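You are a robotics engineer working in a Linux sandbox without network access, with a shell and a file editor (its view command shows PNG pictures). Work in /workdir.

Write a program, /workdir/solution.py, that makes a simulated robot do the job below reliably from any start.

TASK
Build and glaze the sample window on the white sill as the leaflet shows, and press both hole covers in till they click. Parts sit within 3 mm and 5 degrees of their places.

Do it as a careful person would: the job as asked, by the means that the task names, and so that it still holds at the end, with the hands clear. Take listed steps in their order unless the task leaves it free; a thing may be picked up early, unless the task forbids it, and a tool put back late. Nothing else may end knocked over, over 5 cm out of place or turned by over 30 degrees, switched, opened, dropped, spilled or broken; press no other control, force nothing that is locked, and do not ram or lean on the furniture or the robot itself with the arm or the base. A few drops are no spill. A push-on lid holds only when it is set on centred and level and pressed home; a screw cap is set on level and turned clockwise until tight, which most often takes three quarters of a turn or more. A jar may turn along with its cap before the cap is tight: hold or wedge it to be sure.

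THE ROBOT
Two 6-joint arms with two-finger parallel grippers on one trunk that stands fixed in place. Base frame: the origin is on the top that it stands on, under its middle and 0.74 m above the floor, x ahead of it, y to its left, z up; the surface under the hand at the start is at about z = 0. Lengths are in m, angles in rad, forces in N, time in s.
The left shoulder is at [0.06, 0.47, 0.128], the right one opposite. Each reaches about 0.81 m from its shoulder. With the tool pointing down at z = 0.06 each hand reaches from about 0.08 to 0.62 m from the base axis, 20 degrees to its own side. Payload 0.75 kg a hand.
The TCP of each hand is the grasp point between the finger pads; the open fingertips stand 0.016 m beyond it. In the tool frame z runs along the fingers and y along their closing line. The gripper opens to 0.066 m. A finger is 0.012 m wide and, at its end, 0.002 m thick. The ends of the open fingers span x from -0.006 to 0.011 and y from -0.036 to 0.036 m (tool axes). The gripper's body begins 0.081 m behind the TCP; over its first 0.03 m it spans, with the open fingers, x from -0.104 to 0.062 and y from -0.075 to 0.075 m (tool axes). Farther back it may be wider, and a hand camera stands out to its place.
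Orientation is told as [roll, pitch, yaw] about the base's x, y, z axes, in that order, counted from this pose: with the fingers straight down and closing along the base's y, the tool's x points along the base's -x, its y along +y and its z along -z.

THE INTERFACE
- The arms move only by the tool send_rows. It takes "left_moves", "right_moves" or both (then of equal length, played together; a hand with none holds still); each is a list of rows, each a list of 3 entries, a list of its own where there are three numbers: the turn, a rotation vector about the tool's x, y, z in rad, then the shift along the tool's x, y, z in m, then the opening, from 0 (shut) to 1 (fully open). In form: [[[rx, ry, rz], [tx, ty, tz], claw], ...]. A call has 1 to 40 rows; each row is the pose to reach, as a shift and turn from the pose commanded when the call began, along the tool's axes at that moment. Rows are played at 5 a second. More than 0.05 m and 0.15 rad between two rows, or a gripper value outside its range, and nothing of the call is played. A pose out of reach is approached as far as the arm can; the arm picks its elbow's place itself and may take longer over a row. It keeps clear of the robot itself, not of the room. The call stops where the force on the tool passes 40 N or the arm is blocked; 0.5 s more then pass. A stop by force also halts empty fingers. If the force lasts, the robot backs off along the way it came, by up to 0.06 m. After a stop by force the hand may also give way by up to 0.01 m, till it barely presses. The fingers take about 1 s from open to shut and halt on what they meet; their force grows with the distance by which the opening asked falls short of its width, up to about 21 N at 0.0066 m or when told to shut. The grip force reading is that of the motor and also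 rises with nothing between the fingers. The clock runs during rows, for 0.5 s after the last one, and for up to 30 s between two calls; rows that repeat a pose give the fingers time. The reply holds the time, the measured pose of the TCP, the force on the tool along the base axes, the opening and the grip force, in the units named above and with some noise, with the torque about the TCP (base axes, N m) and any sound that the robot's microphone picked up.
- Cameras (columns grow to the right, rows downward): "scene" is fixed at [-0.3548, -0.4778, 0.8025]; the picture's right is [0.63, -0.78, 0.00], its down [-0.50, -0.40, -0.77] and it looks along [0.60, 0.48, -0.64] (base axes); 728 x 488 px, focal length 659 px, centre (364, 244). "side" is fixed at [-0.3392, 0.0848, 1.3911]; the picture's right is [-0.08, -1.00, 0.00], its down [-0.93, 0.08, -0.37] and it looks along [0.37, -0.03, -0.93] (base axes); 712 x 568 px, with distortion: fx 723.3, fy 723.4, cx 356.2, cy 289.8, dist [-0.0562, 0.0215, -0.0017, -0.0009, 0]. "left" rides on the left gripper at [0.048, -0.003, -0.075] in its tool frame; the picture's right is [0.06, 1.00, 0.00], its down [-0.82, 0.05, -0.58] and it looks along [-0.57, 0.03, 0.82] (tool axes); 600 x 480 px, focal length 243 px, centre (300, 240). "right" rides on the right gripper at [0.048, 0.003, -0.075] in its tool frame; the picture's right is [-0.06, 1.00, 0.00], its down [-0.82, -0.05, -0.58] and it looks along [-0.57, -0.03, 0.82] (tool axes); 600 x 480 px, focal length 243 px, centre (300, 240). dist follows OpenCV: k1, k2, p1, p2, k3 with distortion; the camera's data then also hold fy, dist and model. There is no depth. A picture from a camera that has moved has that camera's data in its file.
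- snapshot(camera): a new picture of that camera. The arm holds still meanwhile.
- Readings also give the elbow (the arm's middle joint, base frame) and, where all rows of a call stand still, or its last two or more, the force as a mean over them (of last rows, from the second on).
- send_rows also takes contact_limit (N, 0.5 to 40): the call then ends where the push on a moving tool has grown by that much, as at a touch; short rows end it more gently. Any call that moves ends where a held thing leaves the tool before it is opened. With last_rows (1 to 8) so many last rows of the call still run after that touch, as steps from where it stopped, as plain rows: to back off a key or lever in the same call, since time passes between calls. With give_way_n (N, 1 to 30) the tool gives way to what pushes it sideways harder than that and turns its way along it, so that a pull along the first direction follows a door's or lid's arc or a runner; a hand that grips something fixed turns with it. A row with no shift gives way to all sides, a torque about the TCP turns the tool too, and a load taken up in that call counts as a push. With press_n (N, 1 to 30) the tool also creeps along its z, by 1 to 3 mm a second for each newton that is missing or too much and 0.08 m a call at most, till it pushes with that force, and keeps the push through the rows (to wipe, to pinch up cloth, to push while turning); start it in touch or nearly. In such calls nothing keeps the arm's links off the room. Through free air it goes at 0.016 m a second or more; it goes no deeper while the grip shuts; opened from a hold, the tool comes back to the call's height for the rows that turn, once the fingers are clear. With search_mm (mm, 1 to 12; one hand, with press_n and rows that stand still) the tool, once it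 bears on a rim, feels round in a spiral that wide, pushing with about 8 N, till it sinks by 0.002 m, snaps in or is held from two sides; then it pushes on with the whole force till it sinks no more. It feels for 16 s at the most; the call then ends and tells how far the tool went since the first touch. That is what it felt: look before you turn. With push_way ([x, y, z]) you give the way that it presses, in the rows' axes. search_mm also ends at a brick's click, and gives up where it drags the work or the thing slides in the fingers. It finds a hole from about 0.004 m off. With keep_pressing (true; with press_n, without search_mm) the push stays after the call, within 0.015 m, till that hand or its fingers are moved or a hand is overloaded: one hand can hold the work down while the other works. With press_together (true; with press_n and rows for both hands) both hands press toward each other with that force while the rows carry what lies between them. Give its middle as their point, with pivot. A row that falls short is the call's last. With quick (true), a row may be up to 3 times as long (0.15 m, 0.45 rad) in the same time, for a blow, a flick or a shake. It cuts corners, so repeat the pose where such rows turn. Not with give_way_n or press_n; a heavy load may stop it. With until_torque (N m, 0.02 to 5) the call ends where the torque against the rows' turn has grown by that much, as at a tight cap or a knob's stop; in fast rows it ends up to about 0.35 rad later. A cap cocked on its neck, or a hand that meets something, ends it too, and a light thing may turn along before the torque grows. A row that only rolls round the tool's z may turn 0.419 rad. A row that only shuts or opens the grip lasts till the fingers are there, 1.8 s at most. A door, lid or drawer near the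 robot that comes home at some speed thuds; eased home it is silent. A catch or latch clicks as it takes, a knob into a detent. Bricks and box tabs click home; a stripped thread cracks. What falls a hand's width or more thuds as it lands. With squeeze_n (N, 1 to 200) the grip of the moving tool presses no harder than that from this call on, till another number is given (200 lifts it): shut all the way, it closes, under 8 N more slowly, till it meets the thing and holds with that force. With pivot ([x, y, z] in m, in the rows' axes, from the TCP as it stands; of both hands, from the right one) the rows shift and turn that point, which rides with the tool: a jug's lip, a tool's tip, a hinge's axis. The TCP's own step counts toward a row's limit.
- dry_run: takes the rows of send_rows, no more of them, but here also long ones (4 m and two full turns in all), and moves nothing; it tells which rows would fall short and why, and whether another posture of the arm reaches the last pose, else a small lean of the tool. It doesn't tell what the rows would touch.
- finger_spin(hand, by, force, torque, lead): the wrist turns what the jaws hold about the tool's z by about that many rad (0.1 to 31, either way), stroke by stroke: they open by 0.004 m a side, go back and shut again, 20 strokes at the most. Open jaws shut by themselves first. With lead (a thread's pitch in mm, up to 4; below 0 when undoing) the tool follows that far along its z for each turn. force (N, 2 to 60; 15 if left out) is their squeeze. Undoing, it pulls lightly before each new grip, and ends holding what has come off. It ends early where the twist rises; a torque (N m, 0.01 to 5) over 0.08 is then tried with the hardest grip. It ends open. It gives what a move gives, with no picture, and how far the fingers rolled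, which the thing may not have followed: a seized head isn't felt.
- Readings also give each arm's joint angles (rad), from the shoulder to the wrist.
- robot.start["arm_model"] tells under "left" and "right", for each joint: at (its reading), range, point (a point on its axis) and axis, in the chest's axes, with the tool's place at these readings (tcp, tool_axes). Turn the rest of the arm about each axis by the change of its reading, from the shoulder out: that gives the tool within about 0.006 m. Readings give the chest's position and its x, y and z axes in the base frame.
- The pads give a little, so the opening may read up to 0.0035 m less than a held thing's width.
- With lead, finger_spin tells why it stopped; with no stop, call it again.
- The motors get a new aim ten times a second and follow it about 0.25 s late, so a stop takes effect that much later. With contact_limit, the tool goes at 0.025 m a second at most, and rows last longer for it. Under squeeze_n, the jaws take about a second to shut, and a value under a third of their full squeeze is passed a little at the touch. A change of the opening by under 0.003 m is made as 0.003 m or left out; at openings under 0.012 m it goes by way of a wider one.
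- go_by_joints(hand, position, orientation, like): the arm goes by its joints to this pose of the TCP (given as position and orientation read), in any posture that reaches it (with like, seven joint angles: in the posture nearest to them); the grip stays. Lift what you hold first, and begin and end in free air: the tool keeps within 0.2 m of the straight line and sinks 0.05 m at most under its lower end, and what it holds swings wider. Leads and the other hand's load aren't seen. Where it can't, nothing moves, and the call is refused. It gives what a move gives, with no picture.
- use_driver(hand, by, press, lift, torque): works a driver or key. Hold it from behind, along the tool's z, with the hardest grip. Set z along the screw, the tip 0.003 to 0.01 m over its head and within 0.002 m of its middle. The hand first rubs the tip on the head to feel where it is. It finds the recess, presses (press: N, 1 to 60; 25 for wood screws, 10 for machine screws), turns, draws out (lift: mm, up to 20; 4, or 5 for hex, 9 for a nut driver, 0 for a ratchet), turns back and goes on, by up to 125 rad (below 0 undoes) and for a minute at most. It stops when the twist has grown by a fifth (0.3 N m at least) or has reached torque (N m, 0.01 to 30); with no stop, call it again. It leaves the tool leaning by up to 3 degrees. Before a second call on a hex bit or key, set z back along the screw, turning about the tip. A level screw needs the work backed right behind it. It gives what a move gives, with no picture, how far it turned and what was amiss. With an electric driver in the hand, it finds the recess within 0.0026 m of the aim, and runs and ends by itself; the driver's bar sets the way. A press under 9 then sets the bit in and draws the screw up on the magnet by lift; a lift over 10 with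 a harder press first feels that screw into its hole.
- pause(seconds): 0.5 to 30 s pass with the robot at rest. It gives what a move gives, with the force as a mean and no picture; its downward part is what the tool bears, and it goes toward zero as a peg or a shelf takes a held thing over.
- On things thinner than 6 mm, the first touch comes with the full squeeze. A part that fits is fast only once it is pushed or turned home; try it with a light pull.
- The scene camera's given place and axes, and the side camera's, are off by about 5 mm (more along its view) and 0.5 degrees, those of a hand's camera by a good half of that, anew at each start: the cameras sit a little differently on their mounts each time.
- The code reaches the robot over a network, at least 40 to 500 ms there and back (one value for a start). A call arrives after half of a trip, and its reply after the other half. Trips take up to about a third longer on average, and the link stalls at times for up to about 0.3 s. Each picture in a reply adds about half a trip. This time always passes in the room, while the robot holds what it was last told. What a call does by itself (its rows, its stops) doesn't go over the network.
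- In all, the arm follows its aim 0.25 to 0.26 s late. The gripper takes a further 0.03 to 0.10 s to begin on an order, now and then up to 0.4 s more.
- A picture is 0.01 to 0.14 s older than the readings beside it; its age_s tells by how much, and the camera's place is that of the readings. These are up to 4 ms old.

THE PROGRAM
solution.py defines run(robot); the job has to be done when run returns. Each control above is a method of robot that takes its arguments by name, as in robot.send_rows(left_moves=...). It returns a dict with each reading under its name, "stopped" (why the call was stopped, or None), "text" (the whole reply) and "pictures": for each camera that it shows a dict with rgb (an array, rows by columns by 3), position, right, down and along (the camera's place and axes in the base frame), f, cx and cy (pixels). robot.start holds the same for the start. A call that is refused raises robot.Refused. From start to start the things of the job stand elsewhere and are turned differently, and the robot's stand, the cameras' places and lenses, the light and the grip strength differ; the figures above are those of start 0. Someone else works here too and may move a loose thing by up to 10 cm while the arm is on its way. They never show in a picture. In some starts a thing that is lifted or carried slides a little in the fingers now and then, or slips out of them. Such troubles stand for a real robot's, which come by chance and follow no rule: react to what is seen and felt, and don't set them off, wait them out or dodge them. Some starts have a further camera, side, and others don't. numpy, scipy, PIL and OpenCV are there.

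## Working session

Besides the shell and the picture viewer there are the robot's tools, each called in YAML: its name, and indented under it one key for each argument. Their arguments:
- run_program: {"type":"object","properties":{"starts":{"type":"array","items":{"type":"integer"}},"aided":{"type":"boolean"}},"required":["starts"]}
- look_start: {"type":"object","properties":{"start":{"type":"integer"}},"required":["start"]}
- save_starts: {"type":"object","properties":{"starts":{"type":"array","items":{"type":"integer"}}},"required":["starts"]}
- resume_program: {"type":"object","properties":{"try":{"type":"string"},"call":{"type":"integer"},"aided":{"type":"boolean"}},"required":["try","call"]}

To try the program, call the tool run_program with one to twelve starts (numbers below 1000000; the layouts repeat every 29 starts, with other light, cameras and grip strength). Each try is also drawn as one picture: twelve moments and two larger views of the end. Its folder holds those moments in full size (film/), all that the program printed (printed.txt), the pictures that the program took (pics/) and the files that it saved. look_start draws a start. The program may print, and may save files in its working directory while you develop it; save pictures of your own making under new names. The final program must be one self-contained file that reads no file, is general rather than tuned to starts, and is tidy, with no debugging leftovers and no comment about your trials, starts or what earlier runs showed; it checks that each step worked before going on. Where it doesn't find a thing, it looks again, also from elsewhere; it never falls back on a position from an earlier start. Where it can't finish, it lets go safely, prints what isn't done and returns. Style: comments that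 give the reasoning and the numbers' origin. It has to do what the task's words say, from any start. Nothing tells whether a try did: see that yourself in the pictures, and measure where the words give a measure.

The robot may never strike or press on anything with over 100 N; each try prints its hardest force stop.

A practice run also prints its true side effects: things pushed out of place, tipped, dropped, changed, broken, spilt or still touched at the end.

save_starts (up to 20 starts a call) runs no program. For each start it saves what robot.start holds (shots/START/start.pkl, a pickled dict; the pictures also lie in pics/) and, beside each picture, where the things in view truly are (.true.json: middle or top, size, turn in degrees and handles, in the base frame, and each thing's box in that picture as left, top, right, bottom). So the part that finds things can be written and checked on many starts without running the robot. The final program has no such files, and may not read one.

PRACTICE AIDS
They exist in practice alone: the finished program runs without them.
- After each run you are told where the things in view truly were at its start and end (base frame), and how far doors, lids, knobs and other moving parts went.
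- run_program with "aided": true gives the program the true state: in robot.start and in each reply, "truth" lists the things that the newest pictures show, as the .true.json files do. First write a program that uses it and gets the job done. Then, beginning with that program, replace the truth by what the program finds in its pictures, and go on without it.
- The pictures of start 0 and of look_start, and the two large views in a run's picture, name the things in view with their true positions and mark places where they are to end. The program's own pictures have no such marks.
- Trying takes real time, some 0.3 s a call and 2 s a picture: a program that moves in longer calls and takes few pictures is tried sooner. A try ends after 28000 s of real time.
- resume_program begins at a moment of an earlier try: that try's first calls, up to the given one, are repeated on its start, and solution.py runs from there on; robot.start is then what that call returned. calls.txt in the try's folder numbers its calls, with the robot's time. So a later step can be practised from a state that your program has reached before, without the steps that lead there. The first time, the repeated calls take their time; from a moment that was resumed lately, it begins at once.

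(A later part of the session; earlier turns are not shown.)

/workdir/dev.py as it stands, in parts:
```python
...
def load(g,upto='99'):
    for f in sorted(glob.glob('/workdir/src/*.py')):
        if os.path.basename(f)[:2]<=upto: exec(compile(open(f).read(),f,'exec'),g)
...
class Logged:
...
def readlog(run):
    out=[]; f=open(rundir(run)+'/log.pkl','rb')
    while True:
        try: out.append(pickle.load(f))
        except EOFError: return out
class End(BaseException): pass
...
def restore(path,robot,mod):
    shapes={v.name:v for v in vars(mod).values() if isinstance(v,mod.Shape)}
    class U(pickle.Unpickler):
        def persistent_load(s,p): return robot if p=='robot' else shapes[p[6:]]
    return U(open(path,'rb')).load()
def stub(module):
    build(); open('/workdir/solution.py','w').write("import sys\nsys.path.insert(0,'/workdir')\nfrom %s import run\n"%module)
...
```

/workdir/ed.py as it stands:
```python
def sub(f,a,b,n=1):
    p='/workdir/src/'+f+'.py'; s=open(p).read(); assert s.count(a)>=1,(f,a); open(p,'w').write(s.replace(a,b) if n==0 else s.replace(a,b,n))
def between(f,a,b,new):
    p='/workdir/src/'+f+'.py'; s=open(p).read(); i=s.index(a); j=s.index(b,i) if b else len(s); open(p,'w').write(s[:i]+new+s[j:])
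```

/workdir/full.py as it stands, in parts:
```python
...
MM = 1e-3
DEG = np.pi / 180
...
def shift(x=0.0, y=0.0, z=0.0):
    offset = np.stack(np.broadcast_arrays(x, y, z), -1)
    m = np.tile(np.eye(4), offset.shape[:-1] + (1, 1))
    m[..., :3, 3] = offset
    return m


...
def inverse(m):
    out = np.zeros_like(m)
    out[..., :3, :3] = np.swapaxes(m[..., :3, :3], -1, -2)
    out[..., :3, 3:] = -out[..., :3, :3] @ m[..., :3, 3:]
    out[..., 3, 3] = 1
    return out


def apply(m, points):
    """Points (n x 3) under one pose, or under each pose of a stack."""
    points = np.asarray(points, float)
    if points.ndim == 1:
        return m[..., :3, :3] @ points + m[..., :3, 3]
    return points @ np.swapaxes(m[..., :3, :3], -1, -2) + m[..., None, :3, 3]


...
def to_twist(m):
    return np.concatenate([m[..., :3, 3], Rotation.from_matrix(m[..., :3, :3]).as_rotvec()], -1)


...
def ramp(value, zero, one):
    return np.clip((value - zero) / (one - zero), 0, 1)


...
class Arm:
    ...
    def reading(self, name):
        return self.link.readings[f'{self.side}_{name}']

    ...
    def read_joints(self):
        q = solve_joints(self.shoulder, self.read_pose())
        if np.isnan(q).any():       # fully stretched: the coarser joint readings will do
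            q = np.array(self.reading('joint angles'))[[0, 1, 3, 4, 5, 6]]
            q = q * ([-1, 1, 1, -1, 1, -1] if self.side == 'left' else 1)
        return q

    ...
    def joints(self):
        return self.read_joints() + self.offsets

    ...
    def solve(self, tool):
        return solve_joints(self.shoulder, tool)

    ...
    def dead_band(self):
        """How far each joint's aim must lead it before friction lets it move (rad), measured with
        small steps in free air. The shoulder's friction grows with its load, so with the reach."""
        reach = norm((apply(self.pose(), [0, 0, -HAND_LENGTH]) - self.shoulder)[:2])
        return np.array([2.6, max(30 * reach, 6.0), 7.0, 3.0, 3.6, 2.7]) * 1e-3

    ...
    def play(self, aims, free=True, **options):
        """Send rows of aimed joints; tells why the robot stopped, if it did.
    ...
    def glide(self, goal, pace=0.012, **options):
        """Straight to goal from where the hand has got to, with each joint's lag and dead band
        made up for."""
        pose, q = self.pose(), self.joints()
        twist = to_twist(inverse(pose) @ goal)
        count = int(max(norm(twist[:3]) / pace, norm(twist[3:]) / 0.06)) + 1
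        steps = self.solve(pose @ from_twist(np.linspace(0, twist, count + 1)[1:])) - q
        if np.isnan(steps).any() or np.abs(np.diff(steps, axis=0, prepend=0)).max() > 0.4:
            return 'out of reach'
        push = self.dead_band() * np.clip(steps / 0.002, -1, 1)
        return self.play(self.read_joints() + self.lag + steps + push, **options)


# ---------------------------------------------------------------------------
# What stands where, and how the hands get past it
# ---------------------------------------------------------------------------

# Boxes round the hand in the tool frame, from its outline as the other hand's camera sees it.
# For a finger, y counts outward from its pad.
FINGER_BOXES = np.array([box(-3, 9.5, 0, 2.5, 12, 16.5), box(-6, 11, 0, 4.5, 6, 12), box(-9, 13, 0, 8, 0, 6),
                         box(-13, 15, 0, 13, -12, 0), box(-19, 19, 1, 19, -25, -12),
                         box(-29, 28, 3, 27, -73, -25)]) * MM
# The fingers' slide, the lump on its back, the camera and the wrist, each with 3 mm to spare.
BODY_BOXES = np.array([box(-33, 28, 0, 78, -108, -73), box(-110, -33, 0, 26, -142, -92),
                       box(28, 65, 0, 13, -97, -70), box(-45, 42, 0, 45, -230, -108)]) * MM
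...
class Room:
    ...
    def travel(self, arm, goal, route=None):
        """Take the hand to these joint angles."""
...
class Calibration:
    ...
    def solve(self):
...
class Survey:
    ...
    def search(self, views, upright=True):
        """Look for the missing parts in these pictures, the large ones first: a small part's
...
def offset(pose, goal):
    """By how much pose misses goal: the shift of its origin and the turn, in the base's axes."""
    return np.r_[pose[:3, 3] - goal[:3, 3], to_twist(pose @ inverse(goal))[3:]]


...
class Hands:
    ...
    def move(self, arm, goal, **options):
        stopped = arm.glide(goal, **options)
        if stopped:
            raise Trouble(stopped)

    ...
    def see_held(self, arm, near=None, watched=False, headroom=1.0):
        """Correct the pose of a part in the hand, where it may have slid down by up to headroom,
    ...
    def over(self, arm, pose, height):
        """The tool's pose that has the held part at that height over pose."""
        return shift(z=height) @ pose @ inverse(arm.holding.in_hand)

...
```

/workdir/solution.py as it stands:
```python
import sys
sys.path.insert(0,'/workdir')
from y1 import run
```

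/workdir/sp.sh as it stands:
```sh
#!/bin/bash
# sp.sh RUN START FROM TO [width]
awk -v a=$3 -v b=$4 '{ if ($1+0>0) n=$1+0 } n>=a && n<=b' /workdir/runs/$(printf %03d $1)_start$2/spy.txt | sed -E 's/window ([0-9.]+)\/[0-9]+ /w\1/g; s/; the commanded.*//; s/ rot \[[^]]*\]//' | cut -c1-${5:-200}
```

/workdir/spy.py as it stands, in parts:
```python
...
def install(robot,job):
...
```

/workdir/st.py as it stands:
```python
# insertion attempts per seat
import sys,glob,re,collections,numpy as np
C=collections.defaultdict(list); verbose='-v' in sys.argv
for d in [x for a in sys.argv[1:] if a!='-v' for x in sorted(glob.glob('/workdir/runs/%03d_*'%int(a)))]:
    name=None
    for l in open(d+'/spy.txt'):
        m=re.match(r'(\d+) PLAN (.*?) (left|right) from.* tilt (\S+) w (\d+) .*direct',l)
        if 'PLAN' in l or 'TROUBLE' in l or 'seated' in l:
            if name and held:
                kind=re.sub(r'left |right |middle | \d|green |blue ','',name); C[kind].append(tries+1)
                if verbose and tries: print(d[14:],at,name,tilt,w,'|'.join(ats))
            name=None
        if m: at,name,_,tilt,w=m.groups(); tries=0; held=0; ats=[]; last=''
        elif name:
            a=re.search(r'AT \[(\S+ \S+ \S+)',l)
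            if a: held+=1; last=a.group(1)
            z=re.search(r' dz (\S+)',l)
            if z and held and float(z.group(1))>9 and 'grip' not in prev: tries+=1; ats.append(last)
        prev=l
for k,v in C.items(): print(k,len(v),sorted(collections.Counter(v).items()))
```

```bash
cd /workdir; cat src/65_find* src/70_survey*
```

```text
# ---------------------------------------------------------------------------
# Finding loose parts in several pictures at once
# ---------------------------------------------------------------------------

def resting(shape, axis=0, angle=0):
    """The shape tipped by angle (degrees) and set on the table, its middle over the origin."""
    pose = turn(axis, angle * DEG) @ shift(*-shape.middle)
    outline = np.vstack(shape.bodies) if shape.bodies else shape.corners
    return shift(z=-apply(pose, outline)[:, 2].min()) @ pose


# How each part can come to rest, upright first. A cover on its side leans on its stem.
RESTS = {shape: [resting(shape)] + [resting(shape, *tip) for tip in tips] for shape, tips in {
    SPIGOT: [(0, 90), (1, 90)],
    BLOCK: [(0, 90), (1, 90), (0, 180)],
    STILE: [(0, 90), (0, -90), (1, 90), (1, -90), (0, 180)],
    MULLION: [(0, 90), (1, 90), (0, 180)],
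    RAIL: [(0, 90), (0, 180)],
    COVER: [(0, 180), (0, 90), (0, 57)],
    GREEN_PANE: [], BLUE_PANE: [], RACK: [], TRAY: []}.items()}
QUARTERS = {SPIGOT: 2, BLOCK: 2, MULLION: 2, RAIL: 1, COVER: 1, RACK: 2, TRAY: 1}   # upright turns that differ
CLEAR_FIT, FAINT_FIT = 0.56, 0.42   # a true fit finds 0.55 to 0.9 of its edges, a false one about 0.35
FOOT_RADIUS = 0.115


def resting_fit(shape, pose, sights, slack, reaches, blockers):
    """Fit a part that rests on something level: it may shift by slack, and turn about the upright."""
    frame = shift(*apply(pose, shape.middle))
    return fit_edges(shape, pose, sights, frame, [slack, slack, MM, 0.005, 0.005, 0.1], reaches, blockers)


def turned_fit(shape, pose, sights, blockers):
    """The best fit of the part's quarter turns, which its colours can't tell apart. If none is
    clear, places round about and the turns between are tried too."""
    def best(at, turns, steps):
        middle = shift(*apply(at, shape.middle))
        starts = [flat_pose(0, 0, yaw_of(at)) @ shift(*step) @ flat_pose(0, 0, -yaw_of(at))
                  @ middle @ turn(2, angle) @ inverse(middle) @ at for angle in turns for step in steps]
        return max((resting_fit(shape, start, sights, 4 * MM, (7, 5, 3, 2, 2), blockers) for start in starts),
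                   key=lambda fit: fit.gain)

    quarters = np.arange(QUARTERS.get(shape, 4) if pose[2, 2] > 0.9 else 4) * np.pi / 2
    around = max(0.005, 0.12 * norm(shape.high - shape.middle)) * np.vstack([np.eye(2), -np.eye(2)])
    fit = best(pose, quarters, [(0, 0)])
    if 0.15 < fit.support < 0.65:
        fit = max(fit, best(pose, np.r_[quarters - 0.5, quarters + 0.5], [(0, 0)]), best(pose, quarters, around),
                  key=lambda f: f.gain)
    for _ in range(3 if fit.support > 0.25 else 0):
        moved = best(fit.pose, [0], around)
        if moved.gain < fit.gain + 0.03 * fit.found:
            break
        fit = moved
    return fit


class Finder:
    """Colours tell where a part may be; its edges then tell whether it is, and how it is turned."""

    def __init__(self, room, views):
        self.room, self.views = room, views
        self.backs = [inverse(view.pose) for view in views]
        self.unexplained = [view.free.astype(np.uint8) for view in views]
        for shape, pose in room.blockers():
            self.explain(shape, pose)
        # Whatever rests on the table hides it, 8 mm up, from every side.
        xs, ys = np.arange(-0.12, 0.72, 0.005), np.arange(-0.72, 0.72, 0.005)
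        cells = np.stack(grid(xs, ys, [0.008]), 1)
        table = self.score(cells[:, None], TABLE).reshape(len(xs), len(ys))
        # The outermost lines of cells that show mostly something else lie beyond the table's edges.
        lines = [table.sum(axis) >= 0 for axis in (1, 0)]
        lines = [line & (np.abs(table).sum(axis) > 3) for line, axis in zip(lines, (1, 0))]
        inside = np.outer(*[(np.cumsum(line) > 1) & (np.cumsum(line[::-1])[::-1] > 1) for line in lines])
        self.cells = cells[(inside & (table < -0.15)).ravel(), :2]

    def explain(self, shape, pose):
        """Take a known thing's pixels out of the search."""
        for bounds in shape.bulk:
            points = apply(pose, box_skin(bounds, 0.04))
            for view, back, mask in zip(self.views, self.backs, self.unexplained):
                seen = apply(back, points)
                if seen[:, 2].max() > 0.02:
                    outline = cv2.convexHull(view.project(seen[seen[:, 2] > 0.02]).round().astype(np.int32))
                    cv2.fillConvexPoly(mask, outline, 0)
                    cv2.polylines(mask, [outline], True, 0, 3)

    def score(self, marks, colours):
        """For sets of marks (sets x marks x 3): from 1 if many pictures show them in their colours,
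        over 0 if none shows them, to -1. Beyond 0.6 m a part is too few pixels to tell."""
        votes, voters = 0.0, 0.7
        for view, back, mask in zip(self.views, self.backs, self.unexplained):
            points = apply(back, marks.reshape(-1, 3)).reshape(marks.shape)
            rows, columns, seen = view.pixels(points)
            seen = seen * mask[rows, columns] * (points[..., 2] < 0.6)
            votes = votes + (seen * (view.classes[colours, rows, columns] / 127.5 - 1)).mean(-1)
            voters = voters + seen.mean(-1)
        return votes / voters

    def candidates(self, shape, rest, count):
        """Up to count (x, y, yaw) whose colours fit, the best first and apart from one another."""
        marks = apply(rest, shape.marks)
        radius = norm(marks[:, :2]).max()
        taken = self.room.obstacles()
        cells = self.cells[cKDTree(taken[taken[:, 2] < 0.03, :2]).query(self.cells)[0] > 0.009]
        for arm in self.room.arms:
            cells = cells[norm(cells - arm.shoulder[:2]) > FOOT_RADIUS]
        if radius > 0.04:
            cells = cells[(np.round(cells / 0.005) % 2 == 0).all(1)]

        def score(tries):
            return self.score(apply(flat_pose(*tries.T), marks), shape.colours)

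        yaws = np.linspace(0, np.pi, int(np.clip(radius / 0.005, 2, 30)), endpoint=False)
        tries = np.c_[np.repeat(cells, len(yaws), 0), np.tile(yaws, len(cells))]
        scores = np.concatenate([score(part) for part in np.array_split(tries, len(tries) // 1000 + 1)])
        for _ in range(4 * count):
            if count == 0 or not (scores > -0.1).any():
                return
            best = tries[scores.argmax()]
            scores[norm(tries[:, :2] - best[:2]) < np.clip(radius, 0.018, 0.04)] = -1
            # Parts found since the first scoring may have explained this candidate away.
            best, merit = climb(score, best, [0.003, 0.003, yaws[1] / 2], rounds=4, count=60)
            if merit > 0.1:
                count -= 1
                yield best

    def sights(self, point):
        """The nearest few pictures that show point clear of known things."""
        sights = []
        for view, back, mask in zip(self.views, self.backs, self.unexplained):
            seen = apply(back, point + 0.008 * np.vstack([np.eye(3), -np.eye(3)]))
            rows, columns, shown = view.pixels(seen)
            share = (shown * (1 + mask[rows, columns])).mean() / 2
            if share > 0.45:
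                sights.append((norm(seen[0]) / share, view))
        return [(view, view.pose) for _, view in sorted(sights, key=lambda sight: sight[0])[:4]]

    def find(self, things, upright=True):
        """Give these things, which look alike, their poses as far as the pictures show them.
        A clear fit of an upright part is taken at once; others only if no better one turns up."""
        shapes = list(dict.fromkeys(thing.shape for thing in things))
        kinds = [(shapes, 0)] + [([s], rest) for s in shapes for rest in range(1, len(RESTS[s])) if not upright]
        taken, faint = [], []

        def gain(thing, fits):
            return fits[thing.shape].gain if thing.shape in fits else -1e3

        def accept(fits):
            shape = max(fits, key=lambda s: fits[s].gain)
            if len(taken) == len(things) or fits[shape].merit < FAINT_FIT:
                return
            if self.room.is_free(shape, fits[shape].pose):
                taken.append(fits)
                self.explain(shape, fits[shape].pose)
                # From one side the mullion looks like a stile, so the best share-out decides.
                order = max(itertools.permutations(things), key=lambda order: sum(map(gain, order, taken)))
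                for thing, own in itertools.zip_longest(order, taken):
                    thing.pose = own[thing.shape].pose if own and thing.shape in own else None

        for alike, rest in kinds:
            for place in self.candidates(alike[0], RESTS[alike[0]][rest], 2 * len(things) + 4 * upright):
                sights = self.sights(apply(flat_pose(*place) @ RESTS[alike[0]][rest], alike[0].middle))
                fits = {shape: turned_fit(shape, flat_pose(*place) @ RESTS[shape][rest], sights, self.room.blockers())
                        for shape in alike}
                if upright and max(fit.merit for fit in fits.values()) > CLEAR_FIT:
                    accept(fits)
                else:
                    faint.append(fits)
                if len(taken) == len(things):
                    return
        for fits in sorted(faint, key=lambda some: -max(fit.gain for fit in some.values())):
            accept(fits)

    def tumbled_fits(self, shape, near, colour):
        """Fits of a part that lies on or against something known, at any height and any way round."""
        marks, blockers = shape.marks[shape.colours != TABLE] - shape.middle, self.room.blockers()
        radius, thickness = norm(shape.high - shape.middle), (shape.high - shape.low).min()
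        step, star = thickness / 3, np.vstack([np.eye(3), -np.eye(3)])
        around = np.arange(-0.21, 0.21, step)
        cells = np.stack(grid(around + near[0], around + near[1], np.arange(0.008, 0.2, step)), 1)
        cells = cells[cKDTree(self.room.obstacles()).query(cells, distance_upper_bound=radius + step)[0] < 1]
        for other, pose in blockers:
            cells = cells[box_distance(apply(inverse(pose), cells)[:, None], other.bulk) > -2 * MM]
        # The part's colour within its thickness, but not beyond its length as a shadow would have it.
        blobs = (self.score(cells[:, None] + 0.3 * thickness * star, colour)
                 - 0.5 * self.score(cells[:, None] + 1.3 * radius * star, colour))
        cells, turns = cells[np.argsort(-blobs)[:120]], Rotation.random(300, random_state=0).as_rotvec()
        tries = np.c_[np.repeat(cells, len(turns), 0), np.tile(turns, (len(cells), 1))]

        def score(some):
            return self.score(apply(from_twist(some), marks), colour)

        scores = np.concatenate([score(some) for some in np.array_split(tries, 36)])
        for _ in range(200 if len(tries) else 0):
            first = tries[scores.argmax()]
            scores[(norm(tries[:, :3] - first[:3]) < thickness) & (tries[:, 3] == first[3])] = -1
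            best, merit = climb(score, first, [step / 2] * 3 + [0.1] * 3, rounds=3, count=60)
            if merit > 0.1:
                yield fit_edges(shape, from_twist(best) @ shift(*-shape.middle), self.sights(best[:3]),
                                shift(*best[:3]), [4 * MM] * 3 + [0.2] * 3, (9, 7, 5, 3, 2, 2), blockers)

    def find_fallen(self, thing):
        """Give a lost part its pose, if it fits clearly better off the table's level than it did on it."""
        shape, flat, least = thing.shape, thing.pose, 0
        if flat is not None:
            fit = resting_fit(shape, flat, self.sights(thing.middle()), MM, (3, 2), self.room.blockers(thing))
            if fit.merit > 0.7:
                return
            least = 1.2 * fit.gain
        # A dark or blue part shows against the white and the wooden things, so their pixels count again.
        thing.pose, self.unexplained = None, [view.free.astype(np.uint8) for view in self.views]
        for other, pose in self.room.blockers():
            if shape in (STILE, MULLION, RAIL) or other in (STAND, SPIGOT, BLOCK, COVER, BLUE_PANE):
                self.explain(other, pose)
        fits = self.tumbled_fits(shape, thing.last_seen, {SPIGOT: BLACK, RAIL: PLAIN}.get(shape, shape.colours[0]))
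        fit, gain = best_of(fits, lambda some: some.gain)
        thing.pose = fit.pose if gain > least and fit.merit > CLEAR_FIT else flat

    def find_panes(self, panes, rack):
        """A pane stands in one of the rack's slots. The green one hardly shows against the table,
        so the colours only tell which slot holds the blue one."""
        slots = rack.pose @ shift(np.array([-1, 1]) * RACK_SLOT_X * MM, 0, RACK_FLOOR * MM) @ turn(2, np.pi / 2)
        blue = self.score(apply(slots, BLUE_PANE.marks), BLUE).argmax()
        for pane in panes:
            slot = slots[blue if pane.shape is BLUE_PANE else 1 - blue]
            sights = self.sights(apply(slot, [0, 0, 0.08]))
            fit = best_fit(fit_edges(pane.shape, slot @ shift(along * MM), sights, slot,
                                     [6 * MM, 2 * MM, MM, 0.02, 0.005, 0.02], (5, 4, 3, 2, 2), [(RACK, rack.pose)])
                           for along in (0, -8, 8, -16, 16))
            if fit.merit > 0.38:
                pane.pose = fit.pose
        for pane in panes:
            if pane.pose is not None:
                self.explain(pane.shape, pane.pose)


# ---------------------------------------------------------------------------
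# Finding the things
# ---------------------------------------------------------------------------

class Survey:
    """Calibrates the arms and finds everything on the table."""

    def __init__(self, room):
        self.room = room
        self.views = []
        self.jig, self.leaflet = Thing(JIG, fixed=True), Thing(LEAFLET, fixed=True)
        self.rack, self.tray = Thing(RACK, fixed=True), Thing(TRAY, fixed=True)
        self.parts = [Thing(place.shape) for place in window()]
        room.things += [self.jig, self.leaflet, self.rack, self.tray] + self.parts
        self.calibration = None

    def first_look(self):
        """The sill and the leaflet, roughly, from where the cameras are at the start."""
        room = self.room
        pictures = room.link.readings['pictures']
        hands = [View(pictures[arm.side], arm) for arm in room.arms]
        views = hands + [View(pictures[name]) for name in ('scene', 'side') if name in pictures]
        self.jig.pose, _ = flat_search(views, JIG, np.arange(0.16, 0.46, 0.008), np.arange(-0.25, 0.25, 0.012),
                                       np.arange(-3, 4) * 0.1, [0.005, 0.008, 0.05])
        self.calibration = Calibration(room.arms, self.jig)
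        for view in hands:
            self.calibration.see_fingers(view)
        self.find_leaflet(views)

    def find_leaflet(self, views):
        self.leaflet.pose, _ = flat_search(views, LEAFLET, np.arange(0.33, 0.65, 0.01), np.arange(-0.3, 0.3, 0.02),
                                           np.arange(-4, 5) * 0.08, [0.008, 0.015, 0.05])

    def refit_leaflet(self):
        """White parts in front of the leaflet make it seem nearer than it is; its outline doesn't."""
        first = self.leaflet.pose
        self.find_leaflet(self.views)
        sights = [(view, view.pose) for view in self.views]
        starts = [self.leaflet.pose, first] + [self.leaflet.pose @ shift(x) for x in np.arange(0.02, 0.11, 0.02)]
        fit = best_fit((fit_edges(LEAFLET, start, sights, start, [0.01, 0.01, MM, 0.003, 0.003, 0.05],
                                  (12, 9, 6, 4, 3, 2)) for start in starts), 0.65)
        if fit.merit > FAINT_FIT:
            self.leaflet.pose = fit.pose

    def calibrate(self, arm):
        side = np.sign(arm.shoulder[1])
        # Along the sill toward the arm, distance, yaw and pitch: the joints' offsets can only
        # be told apart from postures that differ in all of them.
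        for along, distance, yaw, pitch in ((0.10, 0.25, 0, 0), (0.14, 0.22, -90, 20), (0.02, 0.2, -75, -20),
                                            (0.12, 0.2, 20, -25), (0.17, 0.19, 90, 0), (0.08, 0.21, 150, 15)):
            target = apply(self.jig.pose, [0, side * along, SILL_TOP * MM])
            for further in (0, 0.03, 0.06):
                view = self.room.look_at(arm, target, distance + further, TRAVEL_FLOOR, yaw=side * yaw * DEG,
                                         pitch=pitch * DEG, but=[self.jig])
                if view:
                    self.views.append(view)
                    self.calibration.see_fingers(view)
                    self.calibration.see_sill(view)
                    break

    def sweep(self, arm, turned=0, distance=0.34):
        """Pictures from high up that cover the arm's half of the table from two directions."""
        side = np.sign(arm.shoulder[1])
        views = [self.room.look_at(arm, [x, side * y, 0], distance, TRAVEL_FLOOR, yaw=side * (yaw + turned) * DEG,
                                   but=self.room.things)
                 for x, y, yaw in ((0.1, 0.1, 120), (0.05, 0.28, 0), (0.22, 0.27, 0), (0.42, 0.15, -20),
                                   (0.52, 0.38, 0), (0.32, 0.46, -30), (0.38, 0.36, -90))]
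        return list(filter(None, views))

    def look_round(self, arm, point, turned):
        """Pictures from three sides of what lies under point, and of the table there."""
        below = self.room.obstacles()
        top = below[(norm(below[:, :2] - point[:2]) < 0.03) & (below[:, 2] < point[2] + 0.01), 2].max(initial=0)
        views = [self.room.look_at(arm, [*point[:2], z], 0.27 - z / 2, TRAVEL_FLOOR, yaw=(yaw + turned) * DEG,
                                   but=self.room.things)
                 for z in ([top, 0] if top > 0.08 else [0]) for yaw in (-120, 0, 120)]
        return list(filter(None, views))

    def missing(self, *shapes):
        return [part for part in self.parts if part.pose is None and (not shapes or part.shape in shapes)]

    def search(self, views, upright=True):
        """Look for the missing parts in these pictures, the large ones first: a small part's
        colours also fit inside a large one."""
        finder = Finder(self.room, views)
        if self.rack.pose is None:
            finder.find([self.rack])
        if self.missing(*PANES) and self.rack.pose is not None:
            finder.find_panes(self.missing(*PANES), self.rack)
        if self.tray.pose is None:
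            finder.find([self.tray])
        for shapes in ([RAIL], [STILE, MULLION], [BLOCK], [SPIGOT], [COVER]):
            if self.missing(*shapes):
                finder.find(self.missing(*shapes), upright)

    def run(self):
        self.first_look()
        for arm in self.room.arms:
            self.room.park(self.room.other(arm))
            self.calibrate(arm)
            self.views += self.sweep(arm)
        self.refit_leaflet()
        self.search(self.views)
        self.views = []

    def find_missing(self):
        """Look again for what was not found, was moved or has fallen: round where it was last
        seen, then there with the other hand, then over the whole table from new directions."""
        room, views = self.room, []
        for effort in range(4):
            if not self.missing():
                return
            lost = [part for part in self.missing() if part.last_seen is not None]
            if effort < 2 and lost:
                arm = sorted(room.arms, key=lambda a: norm((a.shoulder - lost[0].last_seen)[:2]))[effort]
                room.park(room.other(arm))
                views += self.look_round(arm, lost[0].last_seen, 60 * effort)
            elif effort >= 2:
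                for arm in room.arms:
                    room.park(room.other(arm))
                    views += self.sweep(arm, turned=(90, -60)[effort - 2], distance=0.3)
            if views:
                self.search(views, upright=not lost)
                for part in lost:
                    if part.shape not in PANES:
                        Finder(room, views).find_fallen(part)
        if self.missing():
            raise Hopeless(f'the {self.missing()[0].shape.name} is nowhere to be seen')
```

```bash
cd /workdir; ./sp.sh 28 5 153 230 190 | cut -c1-190
```

```text
153 PLAN setting block 1 left from [ 57. 283.  10.] tilt 8/8 w 26 pad [0.0 5.5 13.0] cost 0.8 direct (5s, t=199)
  154 r to [ 340. -449.  285.]  
  155 l to [ 54. 275.  73.]  
  156 _loose settin 0.93/111 [0.3 0.9 0.5 -0.0 0.0 0.3] 
  157 l dz -24.7 miss [0.3 -0.4 0.0] Fz 5  
  158 l dz -13.9 miss [0.6 -1.1 0.0] Fz 5  
  159 l dz -9.9 miss [0.7 0.2 0.6] Fz 4  
  160 _loose settin 0.88/146 [0.1 0.3 0.1 -0.1 0.1 0.1] 
  162 grip 0.0 -> 24.9 moved [0.4 0.9 -0.4] 
  163 l dz 15.0 miss [0.1 0.0 -0.6] Fz -7  
  164 l to [341.  93. 102.]  
  165 held w0.86[-0.1 0.1 0.2] settin 0.82/101 [-0.5 -0.1 0.6 -0.0 0.4 0.1] slid [-0.6 0.5 0.4] AT [0.7 -2.8 42.9 -1.2 0.6 -0.7] TRUE [ 0 -3 42] t1
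  166 l dz -24.9 miss [-1.1 -0.3 -0.2] Fz 4  
  167 held w0.84[-0.1 0.4 0.3] settin 0.81/102 [-0.0 -0.0 0.0 -0.0 0.2 0.1] slid [-0.0 0.0 0.2] AT [-1.1 -0.6 17.7 -0.1 0.2 -0.0] TRUE [-2  0 17] t0
  168 l dz -7.7 miss [-1.2 -0.9 -0.8] Fz 5  
  169 l dz -11.2 miss [-0.6 -0.3 5.9] Fz 18  
  170 held w0.83[-0.1 0.6 0.3] settin 0.76/93 [-0.1 -0.1 0.1 -0.0 -0.1 0.1] slid [-0.1 0.1 -0.1] AT [-0.5 -0.5 3.8 0.1 -0.1 -0.0] TRUE [-2  0  4] t0
  171 l dz -8.8 miss [-0.5 -0.5 8.9] Fz 19  
  172 held w0.83[-0.2 0.5 0.3] settin 0.81/100 [-0.2 -0.1 0.3 -0.0 -0.3 0.1] slid [-0.2 0.3 -0.3] AT [-0.2 -0.5 3.5 -0.0 -0.5 -0.1] TRUE [-2  0  4] t0
  173 l dz 21.5 miss [0.5 1.1 -0.4] Fz -5  
  174 held w0.86[0.1 0.3 0.3] settin 0.81/101 [0.1 -0.0 -0.2 -0.0 0.2 0.2] slid [0.1 -0.1 0.2] AT [-0.0 0.9 24.8 0.3 -0.3 -0.1] TRUE [-1  1 25] t1
  175 l dz -6.8 miss [-1.2 -0.9 -0.2] Fz 4  
  176 held w0.84[-0.2 0.5 -0.1] settin 0.80/100 [0.0 -0.0 -0.1 -0.0 0.1 0.1] slid [0.1 -0.1 0.1] AT [-0.9 -1.1 18.3 -0.2 0.2 -0.1] TRUE [-2 -1 16] t0
  177 l dz -8.3 miss [-0.5 -0.7 0.4] Fz 4  
  178 l dz -12.4 miss [-0.4 -0.8 6.2] Fz 17  
  179 held w0.83[-0.0 0.1 0.3] settin 0.79/97 [-0.1 -0.1 0.2 -0.0 -0.3 0.1] slid [-0.1 0.2 -0.3] AT [-0.3 -0.5 3.6 -0.1 -0.3 0.1] TRUE [-2  0  4] t0
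  180 l dz -8.6 miss [-0.3 -0.5 8.6] Fz 19  
  181 held w0.84[0.1 0.5 0.1] settin 0.82/102 [-0.0 -0.1 0.0 -0.0 0.0 0.1] slid [-0.0 0.0 0.0] AT [-0.4 -0.9 3.8 -0.4 0.2 0.4] TRUE [-2  0  4] t0
  182 l dz 21.2 miss [-0.5 0.4 0.1] Fz -5  
  183 held w0.86[-0.1 0.2 0.2] settin 0.81/101 [0.1 -0.0 -0.2 -0.0 0.2 0.1] slid [0.1 -0.1 0.2] AT [-0.8 -0.2 25.1 -0.4 0.4 0.6] TRUE [-2  0 25] t0
  184 l dz -7.1 miss [0.5 -0.9 -0.2] Fz 2  
  185 held w0.87[-0.0 0.3 0.3] settin 0.84/104 [0.1 -0.0 -0.2 -0.0 0.1 0.1] slid [0.1 -0.1 0.1] AT [2.1 -1.1 17.8 -0.3 0.0 -0.3] TRUE [ 1 -1 17] t0
  186 l dz -7.8 miss [-0.0 0.3 0.3] Fz 5  
  187 l dz -12.3 miss [0.3 -0.7 6.1] Fz 16  
  188 held w0.83[-0.2 0.3 0.2] settin 0.91/99 [0.2 -0.0 1.0 -0.0 -5.6 0.0] slid [0.1 1.0 -5.6] AT [3.4 -0.8 4.0 -0.2 -5.9 0.3] TRUE [1 0 4] t6
  189 l dz -9.0 miss [1.8 -0.9 9.8] Fz 11  
  190 held w0.88[-0.0 0.4 0.3] settin 0.84/105 [0.1 -0.1 -0.2 0.0 -0.3 -0.0] slid [0.1 -0.2 -0.3] AT [3.4 -1.1 4.9 -0.5 -0.9 0.7] TRUE [ 2 -1  5] t1
  191 l dz 20.1 miss [0.5 0.8 -1.7] Fz -7  
  192 held w0.88[-0.0 0.1 0.5] settin 0.87/108 [0.1 0.1 -0.2 -0.0 0.2 -0.0] slid [0.1 -0.2 0.2] AT [3.8 0.0 23.3 -0.3 -0.6 0.8] TRUE [ 2  1 24] t1
  193 l dz -5.3 miss [-1.4 -1.0 0.9] Fz 4  
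  194 held w0.86[0.1 0.3 0.2] settin 0.84/103 [-0.0 0.0 0.0 -0.0 0.2 0.0] slid [-0.0 0.0 0.2] AT [-3.4 -1.2 19.2 -0.1 0.3 -0.2] TRUE [-5 -1 19] t0
  195 l dz -9.2 miss [-1.3 -1.1 0.7] Fz 5  
  196 l dz -12.7 miss [0.3 -1.1 6.6] Fz 17  
  197 held w0.86[0.1 0.2 0.1] settin 0.80/98 [-0.5 -0.0 0.4 0.0 1.9 -0.0] slid [-0.6 0.3 1.9] AT [-1.5 -1.0 4.0 -0.2 1.9 0.1] TRUE [-3 -1  4] t4
  198 l dz -9.0 miss [0.7 -1.4 9.7] Fz 6  
  199 held w0.85[0.1 0.3 0.4] settin 0.82/101 [0.0 -0.0 -0.1 0.0 0.9 -0.1] slid [0.1 -0.1 0.9] AT [-1.3 -1.5 4.4 -0.8 0.5 0.4] TRUE [-3 -1  5] t1
  200 l dz 20.6 miss [0.3 0.4 -0.1] Fz -7  
  201 held w0.87[-0.1 0.4 0.2] settin 0.83/102 [0.1 0.0 -0.3 0.0 0.4 -0.1] slid [0.1 -0.3 0.4] AT [-1.0 -1.1 25.3 -0.8 0.8 0.3] TRUE [-3 -1 25] t1
  202 l dz -7.3 miss [0.4 -1.1 0.8] Fz 0  
  203 held w0.88[-0.1 0.3 0.3] settin 0.83/103 [0.1 0.0 -0.2 0.0 0.2 -0.1] slid [0.1 -0.2 0.2] AT [3.7 -1.1 19.0 -0.1 0.4 0.0] TRUE [ 3 -1 19] t0
  204 l dz -9.0 miss [1.7 -0.3 3.0] Fz 10  
  205 l dz -15.0 miss [-0.5 -1.1 5.8] Fz 15  
  206 held w0.86[0.1 0.4 0.4] settin 0.83/103 [2.0 -0.0 0.1 0.1 -4.2 -0.2] slid [2.0 0.5 -26.2] AT [6.3 -1.3 8.2 -0.5 -26.2 0.5] TRUE [ 1 -1  8] t28
  207 l dz -13.2 miss [-0.9 -1.5 9.0] Fz 11  
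  208 held w0.87[0.2 0.2 0.4] settin 0.67/72 [1.1 -0.0 3.3 -0.0 -4.0 -0.4] slid [3.4 -2.0 -26.0] AT [6.4 -1.3 11.2 -0.5 -25.6 0.6] TRUE [ 1 -1  8] t27
  209 l dz 13.7 miss [0.1 -0.4 0.1] Fz -5  
  210 held w0.90[0.4 0.1 0.4] settin 0.81/90 [0.0 -0.0 1.8 0.0 -0.2 -0.4] slid [-1.0 1.4 -0.2] AT [6.3 -1.7 23.4 -0.4 -25.7 0.8] TRUE [ 1 -2 22] t27
  211 l dz -5.4 miss [0.3 -0.3 -2.6] Fz 1  out of reach
211 TROUBLE out of reach
  truth [0.343, 0.094, 0.066] yaw -89.0 tilt 27 [0.053, 0.079]
211 TROUBLE! Hopeless('there is no room to set the setting block down') 
```

```bash
cd /workdir; python st.py -v 26 27 28 | cut -c1-200; grep -h "held.*settin.*AT" runs/02[678]_*/spy.txt | python -c "
import sys,re,numpy as np
L=[]
for l in sys.stdin:
    a=re.search(r'AT \[([^]]*)\] TRUE \[([^]]*)\]',l)
    if a: L.append([float(x) for x in (a.group(1)+' '+a.group(2)).split()])
L=np.array(L); k=(L[:,2]>10)&(L[:,2]<20); d=L[k][:,:3]-L[k][:,6:9]; print(len(d),d.mean(0),d.std(0)); print(np.round(L[k][:,:3].mean(0),2),np.round(L[k][:,:3].std(0),2))
print(np.sort(L[L[:,2]<7][:,2]))
"
```

```text
026_start11 56 left spigot 23/23 28 -0.2 6.6 18.1|1.4 7.9 22.8
026_start11 213 setting block 2 15/15 26 0.9 -1.4 5.2
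026_start11 431 blue pane 15/15 6 -1.3 -1.3 98.4
026_start12 56 left spigot -22/-23 28 1.5 -0.7 19.6|0.7 -0.8 18.4|1.8 4.6 20.7
026_start4 468 left hole cover -30/-30 21 1.0 0.4 6.3
026_start6 416 blue pane -30/-30 6 1.8 -5.2 98.2
026_start9 81 middle spigot -15/-15 28 1.0 -0.3 18.2|1.4 0.1 18.5|0.8 4.3 21.0
026_start9 337 setting block 3 -15/-15 26 4.3 0.1 2.7|0.7 -0.5 3.8
026_start9 472 green pane -0/-0 6 1.9 -3.0 4.6|0.5 5.3 95.5|-0.9 3.5 97.2|1.3 -6.6 95.7|-1.6 5.2 97.5|-0.8 -9.2 94.4
026_start9 611 blue pane -15/-15 6 0.1 -3.9 4.4
65 [0.2        0.03230769 0.38153846] [1.44563002 0.46512453 1.04113729]
[ 0.28 -0.06 17.77] [1.55 0.95 1.41]
[-1.6 -0.8 -0.7 -0.7 -0.6 -0.6 -0.6 -0.5 -0.5 -0.5 -0.4 -0.4 -0.3 -0.3
 -0.2 -0.2 -0.1 -0.1 -0.1 -0.   0.1  0.1  0.1  0.1  0.1  0.2  0.2  0.2
  0.2  0.3  0.3  0.3  0.3  0.3  0.3  0.4  0.4  0.4  0.5  0.5  0.6  0.6
  0.6  0.7  0.7  0.9  0.9  0.9  1.   1.   1.   1.1  1.2  1.3  1.5  1.8
  2.7  2.7  3.   3.2  3.5  3.6  3.6  3.8  3.8  3.8  3.9  4.   4.   4.1
  4.4  4.6  4.7  4.9  5.1  5.2]Traceback (most recent call last):
  File "/workdir/st.py", line 6, in <module>
    for l in open(d+'/spy.txt'):
             ~~~~^^^^^^^^^^^^^^
FileNotFoundError: [Errno 2] No such file or directory: '/workdir/runs/027_start3/spy.txt'
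```

```bash
cd /workdir; cat > e5.py <<'E'
import sys,re,glob,numpy as np
key=sys.argv[1]
for d in [x for a in sys.argv[2:] for x in sorted(glob.glob('/workdir/runs/%03d_*'%int(a)))]:
    out=[];cur=None
    for l in open(d+'/spy.txt'):
        m=re.match(r'(\d+) PLAN (.*?) (left|right) from.* tilt (\S+) w (\d+) pad \[(\S+ \S+ \S+)\].*direct',l)
        if 'PLAN' in l: cur=None
        if m and key in m.group(2): cur=[m.group(3)[0]+m.group(4).split('/')[1]+'/'+m.group(6).split()[1]+':']; out.append(cur)
        a=re.search(r'AT \[([^]]*)\] TRUE \[([^]]*)\]',l)
        if a and cur is not None and len(cur)<4:
            A=np.array(a.group(1).split(),float); T=np.array(a.group(2).split(),float); cur.append('%.1f,%.1f'%(A[0]-T[0],A[2]-T[2]))
    print(d[14:],' | '.join(' '.join(c) for c in out))
E
python e5.py block 26 28; python e5.py spigot 28
```

```text
026_start1 l-0/5.5: 0.6,-0.5 -0.2,0.5 0.5,-0.7 | l0/5.5: -0.3,0.7 -0.2,-0.2 -0.4,-0.0 | l-15/-5.5: 0.5,0.2 0.3,-0.4 0.3,-0.5 | r0/-5.5: -0.1,0.3 -0.1,0.2 0.1,0.3
026_start11 l-15/5.5: 1.9,0.8 1.1,0.8 0.9,-0.3 | l15/-5.5: -0.6,0.1 0.1,0.2 -0.2,1.1 | r-8/5.5: 0.2,-0.1 0.2,-0.4 0.4,-0.1 | r-30/-5.5: 0.0,1.2 0.3,0.3 -0.5,0.3
026_start12 l-0/5.5: -1.4,0.7 -2.0,1.8 -0.8,0.1 | l15/-5.5: -1.4,1.6 -1.2,-0.5 -0.7,0.7 | r-0/5.5: 0.8,-0.1 1.8,1.0 1.4,-0.1 | r-30/-5.5: 0.9,-0.7 6.6,-5.2 -1.4,-7.3 | r-0/5.5:
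026_start3 l8/5.5: -1.1,0.4 -0.6,0.6 -0.6,0.3 | l8/5.5: 0.2,1.0 -0.3,1.1 -0.0,1.0 | l0/-5.5: 1.3,2.3 1.1,0.4 -0.7,-0.3 | l15/5.5: 1.1,1.2 0.7,1.0 1.4,0.2
026_start4 l-30/5.5: -1.4,0.3 -0.3,0.0 -1.1,0.6 | l0/-5.5: 0.0,-0.3 0.0,-0.6 -1.4,-0.2 | l15/-5.5: -0.6,1.2 -0.7,0.5 -0.2,1.3 | r8/-5.5: -0.2,0.5 -0.2,-0.4 -1.1,-0.8
026_start6 l8/-5.5: 1.6,0.2 0.8,-0.2 1.5,0.9 | l0/-5.5: -0.3,0.9 -0.7,-0.2 -1.2,-1.6 | l-15/5.5: 0.8,-0.8 -1.2,1.3 0.7,-0.2 | r-8/5.5: -1.0,-0.3 -1.8,0.1 -0.2,0.2
026_start7 
026_start9 l15/-5.5: 0.1,0.4 0.3,1.0 -0.2,0.4 | l8/5.5: 0.2,0.4 -0.2,-0.6 0.1,0.3 | l-15/5.5: -0.2,0.6 0.3,1.0 -0.2,1.1 | l-15/5.5: 1.0,-0.3 -0.1,-0.1 1.2,-0.6
028_start0 l8/5.5: 0.1,1.6 -0.3,0.8 -0.6,1.2 | l-8/-5.5: 0.7,1.0 -0.2,0.4 -0.5,0.4 | l0/-5.5: -0.3,1.2 0.2,0.8 0.1,0.2 | l15/5.5: -0.3,1.1 -0.2,2.1 -0.2,1.0
028_start10 l0/-5.5: 1.6,0.6 1.3,-0.2 0.4,0.1 | l0/-5.5: 0.0,0.7 0.8,0.3 -0.4,0.2 | r-15/5.5: 1.1,1.0 0.5,1.1 -0.1,0.1 | r0/5.5: 0.1,0.8 -0.9,0.5 -0.4,1.0
028_start13 l-30/5.5: -0.5,0.8 -0.4,0.5 0.2,0.6 | l0/-5.5: -0.8,0.5 0.0,0.5 -0.6,-0.7 | l-15/5.5: 0.5,0.2 -0.5,1.3 -0.3,-0.4 | r-30/5.5: 0.8,1.4 -0.1,0.2 0.0,-0.5
028_start14 l8/-5.5: | l8/-5.5: 2.2,0.4 1.7,0.1 1.2,-0.5 | l-0/5.5: 1.2,0.4 0.8,-0.2 1.6,-0.4 | l-15/5.5: -1.6,0.7 -1.2,-1.0 -0.6,-0.1 | r-15/-5.5: -2.4,-0.4 -2.2,-0.5 -2.9,-0.5
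028_start15 l8/-5.5: -0.6,0.0 -1.3,0.6 -1.6,-1.0 | l-0/-5.5: 0.6,0.3 0.0,0.7 0.4,1.1 | l15/-5.5: 0.0,0.2 1.0,-0.7 -0.1,0.2 | r0/5.5: 1.6,-0.6 0.7,-0.6 1.5,-0.6
028_start2 l8/5.5: | l-0/5.5: -2.2,1.3 -3.2,0.2 -2.0,0.5 | l0/-5.5: -1.4,0.5 -1.1,0.6 -1.0,0.3 | l23/-5.5: 0.6,1.8 0.7,0.7 0.9,0.9 | r8/-5.5: 2.5,-0.1 3.1,0.5 2.6,-0.1
028_start5 l8/5.5: 0.7,0.9 0.9,0.7 1.5,-0.2
028_start8 l8/-5.5: -0.1,0.4 0.2,2.5 -0.3,0.6 | l-8/-5.5: 0.7,0.7 0.5,0.6 0.3,0.4 | l-15/-5.5: 0.4,1.5 -0.1,0.4 0.2,0.3 | r-0/5.5: -0.2,0.8 -0.1,1.0 0.9,0.1
028_start0 l15/0.0: -0.3,1.3 0.4,1.0 -0.6,0.4 | l-8/0.0: -0.2,2.4 -0.2,1.5 -0.4,0.8 | r-0/0.0: 0.4,0.2 0.7,0.8 0.0,-0.2
028_start10 l15/0.0: 1.7,-0.2 1.9,0.8 2.6,1.3 | r0/0.0: -0.7,0.9 -1.0,0.9 -0.6,1.0 | r0/0.0: -1.7,0.6 -1.4,1.8 -1.4,1.3
028_start13 l-0/0.0: 3.2,0.4 2.9,1.2 3.2,1.2 | r-8/0.0: 0.1,0.9 -0.8,0.4 -0.3,0.3 | r0/0.0: 1.4,0.6 1.9,0.1 1.0,1.2
028_start14 l-0/0.0: 4.6,1.0 5.6,0.9 5.2,-0.3 | r-8/0.0: -1.4,0.0 -1.8,0.0 -2.1,-0.1 | r8/0.0: -2.6,0.3 -2.9,-0.7 -3.4,-0.8
028_start15 l0/0.0: -3.5,-0.1 -3.1,-0.4 -3.7,-0.8 | r-8/0.0: 1.7,-0.3 1.1,-0.1 0.6,-0.8 | r15/0.0: 0.9,1.9 1.5,1.7 1.1,1.8
028_start2 r30/0.0: -6.3,1.9 -6.9,2.4 -6.1,1.9 | r8/0.0: 3.7,0.6 3.0,0.3 3.0,0.5 | r0/0.0: 6.3,1.3 6.2,0.6 5.9,1.3
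028_start5 l-30/0.0: 3.0,1.0 2.7,0.0 2.3,0.6 | r8/0.0: -0.4,0.2 -1.2,0.5 -0.9,0.3 | r-0/0.0: -1.7,0.5 -1.9,0.6 -1.1,0.8
028_start8 l8/0.0: -2.6,1.8 -3.1,2.6 -2.9,0.8 | r-8/0.0: 0.6,3.0 -0.8,0.7 -0.1,0.8 | r-0/0.0: 0.1,1.0 0.3,0.3 -0.1,0.9
```

```bash
cd /workdir; cat > e6.py <<'E'
import dev,numpy as np
L=dev.readlog('/workdir/runs/028_start5')
for n in (167,170,172,179,181,185,188,190,194,197,199,203,206):
    T=L[n][2].get('truth')
    if n==167:
        print([ (t['name'],t['centre'],t['yaw']) for t in T if 'spigot' in t['name'] or 'sill' in t['name'] or 'jig' in t['name']]); print(T[0])
    print(n,[(t['centre'],t['yaw'],t['tilt'],t['foot_top_z']) for t in T if 'block' in t['name'] and t['centre'][0]>.3 and abs(t['centre'][1]-.1)<.03])
E
python e6.py; ls runs/028_start5 | head -80 | tr '\n' ' '
```

```text
[('frame spigot', [0.341, -0.03, 0.043], 90.0), ('frame spigot', [0.341, -0.208, 0.043], -90.0), ('frame spigot', [0.341, 0.148, 0.043], 90.0)]
{'name': 'frame spigot', 'centre': [0.341, -0.03, 0.043], 'size': [0.016, 0.028, 0.046], 'yaw': 90.0, 'tilt': 0, 'foot_top_z': [0.02, 0.066]}
167 [([0.34, 0.096, 0.061], -90.0, 0, [0.052, 0.07]), ([0.429, 0.108, 0.009], -31.0, 0, [0.0, 0.018])]
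170 [([0.34, 0.096, 0.048], -90.0, 0, [0.039, 0.057]), ([0.429, 0.108, 0.009], -31.0, 0, [0.0, 0.018])]
172 [([0.34, 0.096, 0.048], -90.0, 0, [0.039, 0.057]), ([0.429, 0.108, 0.009], -31.0, 0, [0.0, 0.018])]
179 [([0.34, 0.096, 0.048], -90.0, 0, [0.039, 0.057]), ([0.429, 0.108, 0.009], -31.0, 0, [0.0, 0.018])]
181 [([0.34, 0.096, 0.048], -90.0, 0, [0.039, 0.057]), ([0.429, 0.108, 0.009], -31.0, 0, [0.0, 0.018])]
185 [([0.343, 0.095, 0.061], -90.0, 0, [0.052, 0.07]), ([0.429, 0.108, 0.009], -31.0, 0, [0.0, 0.018])]
188 [([0.343, 0.096, 0.048], -89.0, 6, [0.038, 0.058]), ([0.429, 0.108, 0.009], -31.0, 0, [0.0, 0.018])]
190 [([0.344, 0.095, 0.049], -89.0, 1, [0.04, 0.058]), ([0.429, 0.108, 0.009], -31.0, 0, [0.0, 0.018])]
194 [([0.337, 0.095, 0.063], -90.0, 0, [0.054, 0.072]), ([0.429, 0.108, 0.009], -31.0, 0, [0.0, 0.018])]
197 [([0.339, 0.095, 0.048], -90.0, 4, [0.039, 0.058]), ([0.429, 0.108, 0.009], -31.0, 0, [0.0, 0.018])]
199 [([0.339, 0.095, 0.049], -89.0, 1, [0.04, 0.058]), ([0.429, 0.108, 0.009], -31.0, 0, [0.0, 0.018])]
203 [([0.345, 0.095, 0.063], -90.0, 0, [0.054, 0.072]), ([0.429, 0.108, 0.009], -31.0, 0, [0.0, 0.018])]
206 [([0.343, 0.095, 0.052], -90.0, 28, [0.038, 0.065]), ([0.429, 0.108, 0.009], -31.0, 0, [0.0, 0.018])]
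calls.txt film film.png log.pkl o059.jpg o063.jpg o068.jpg o070.jpg o073.jpg o075.jpg o079.jpg o082.jpg o086.jpg o092.jpg o094.jpg o097.jpg o099.jpg o103.jpg o105.jpg o109.jpg o114.jpg o116.jpg o119.jpg o121.jpg o125.jpg o156.jpg o160.jpg o165.jpg o167.jpg o170.jpg o172.jpg o174.jpg o176.jpg o179.jpg o181.jpg o183.jpg o185.jpg o188.jpg o190.jpg o192.jpg o194.jpg o197.jpg o199.jpg o201.jpg o203.jpg o206.jpg o208.jpg o210.jpg pics printed.txt s056.pkl s079.pkl s103.pkl s125.pkl s211.pkl solution.py spy.txt 
```

View /workdir/runs/028_start5/o172.jpg

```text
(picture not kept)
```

```bash
cd /workdir; python - <<'E'
from ed import *
sub('40_arm','''        return self.play(self.read_joints() + self.lag + steps + push, **options)
''','''        return self.play(self.read_joints() + self.lag + steps + push, **options)

    def stir(self, goal, radius):
        """Sink slowly onto goal while circling. Joints that keep moving don't stick, so a chamfer
        can guide what is held under a light push."""
        share = np.arange(1, 41) / 40
        circle = radius * ramp(share, 1, 0.8) * np.exp(2j * np.pi * 6 * share)
        height = (self.pose() - goal)[2, 3] * ramp(share, 0.8, 0)
        steps = self.solve(shift(circle.real, circle.imag, height) @ goal) - self.joints()
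        if np.isnan(steps).any() or np.abs(steps).max() > 0.4:
            return 'out of reach'
        push = self.dead_band() * np.clip(np.diff(steps, axis=0, prepend=0) / 0.0008, -1, 1)
        return self.play(self.read_joints() + self.lag + steps + push, free=False)
''')
E
cat > z2.py <<'E'
# experiment: capture range of the straight push against the stirred one
import spy,dev,full,sys,os,json,numpy as np
from full import *
FROM=json.load(open('/workdir/from.json')); PLAN=json.load(open('/workdir/z2.json'))
def run(robot):
    robot=dev.Logged(robot,n=int(FROM[-7:-4]),limit=2500,seconds=2400); job=dev.restore(FROM,robot,full)
    spy.install(robot,job); spy.G['pics']=False
    def seat(s,arm,seat,place):
        spy.G['seat']=seat
        room,thing,entry=s.room,arm.holding,place.entry; rim=apply(seat,[0,0,entry])
        room.travel(arm,arm.solve(s.over(arm,seat,entry+.02)))
        look=lambda:inverse(s.see_held(arm,rim))@seat
        pose=look(); first=thing.in_hand
        miss=lambda:offset(arm.pose()@thing.in_hand,pose)*spy.S
        for ax,ay in PLAN['offsets']:
            row=[]
            for r in PLAN['radii']:
                to=lambda h:shift(ax*MM,ay*MM)@s.over(arm,pose,h)
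                s.move(arm,to(entry+.013)); pose=look(); s.move(arm,to(entry+.005)); m=miss(); was=thing.in_hand
                h=max(entry-.007,-.002)
                if r: arm.stir(to(h+PLAN['less']*MM),r*MM)
                else: arm.glide(to(h),pace=.005,free=False)
                F=arm.reading('contact_force')[2]; pose=look(); e=miss()
                row.append('r%.1f: from %.1f,%.1f to %.1f,%.1f depth %.1f sw %.0f F%.0f'%(r,m[0],m[1],e[0],e[1],entry*1e3-e[2],to_twist(thing.in_hand@inverse(was))[4]/DEG,F))
                s.move(arm,shift(z=entry+.018-e[2]*MM)@arm.pose()); pose=look()
            print(' | '.join(row),'total %.0f'%(to_twist(thing.in_hand@inverse(first))[4]/DEG),flush=True)
        raise dev.End('done')
    Hands.seat=seat
    try: job.run()
    except dev.End: pass
E
echo '"/workdir/runs/028_start5/s125.pkl"' > from.json; echo '{"offsets":[[0,0],[-1,-1],[1,1],[0,-1.7],[0,1.7],[-1.7,0],[1.7,0],[-1.5,1.5],[1.5,-1.5],[0,2.5],[-2.5,0],[2.5,0]],"radii":[0,0.7,1.3],"less":1.5}' > z2.json; python -c "import dev; dev.stub('z2')"
```

```text
(no output)
```

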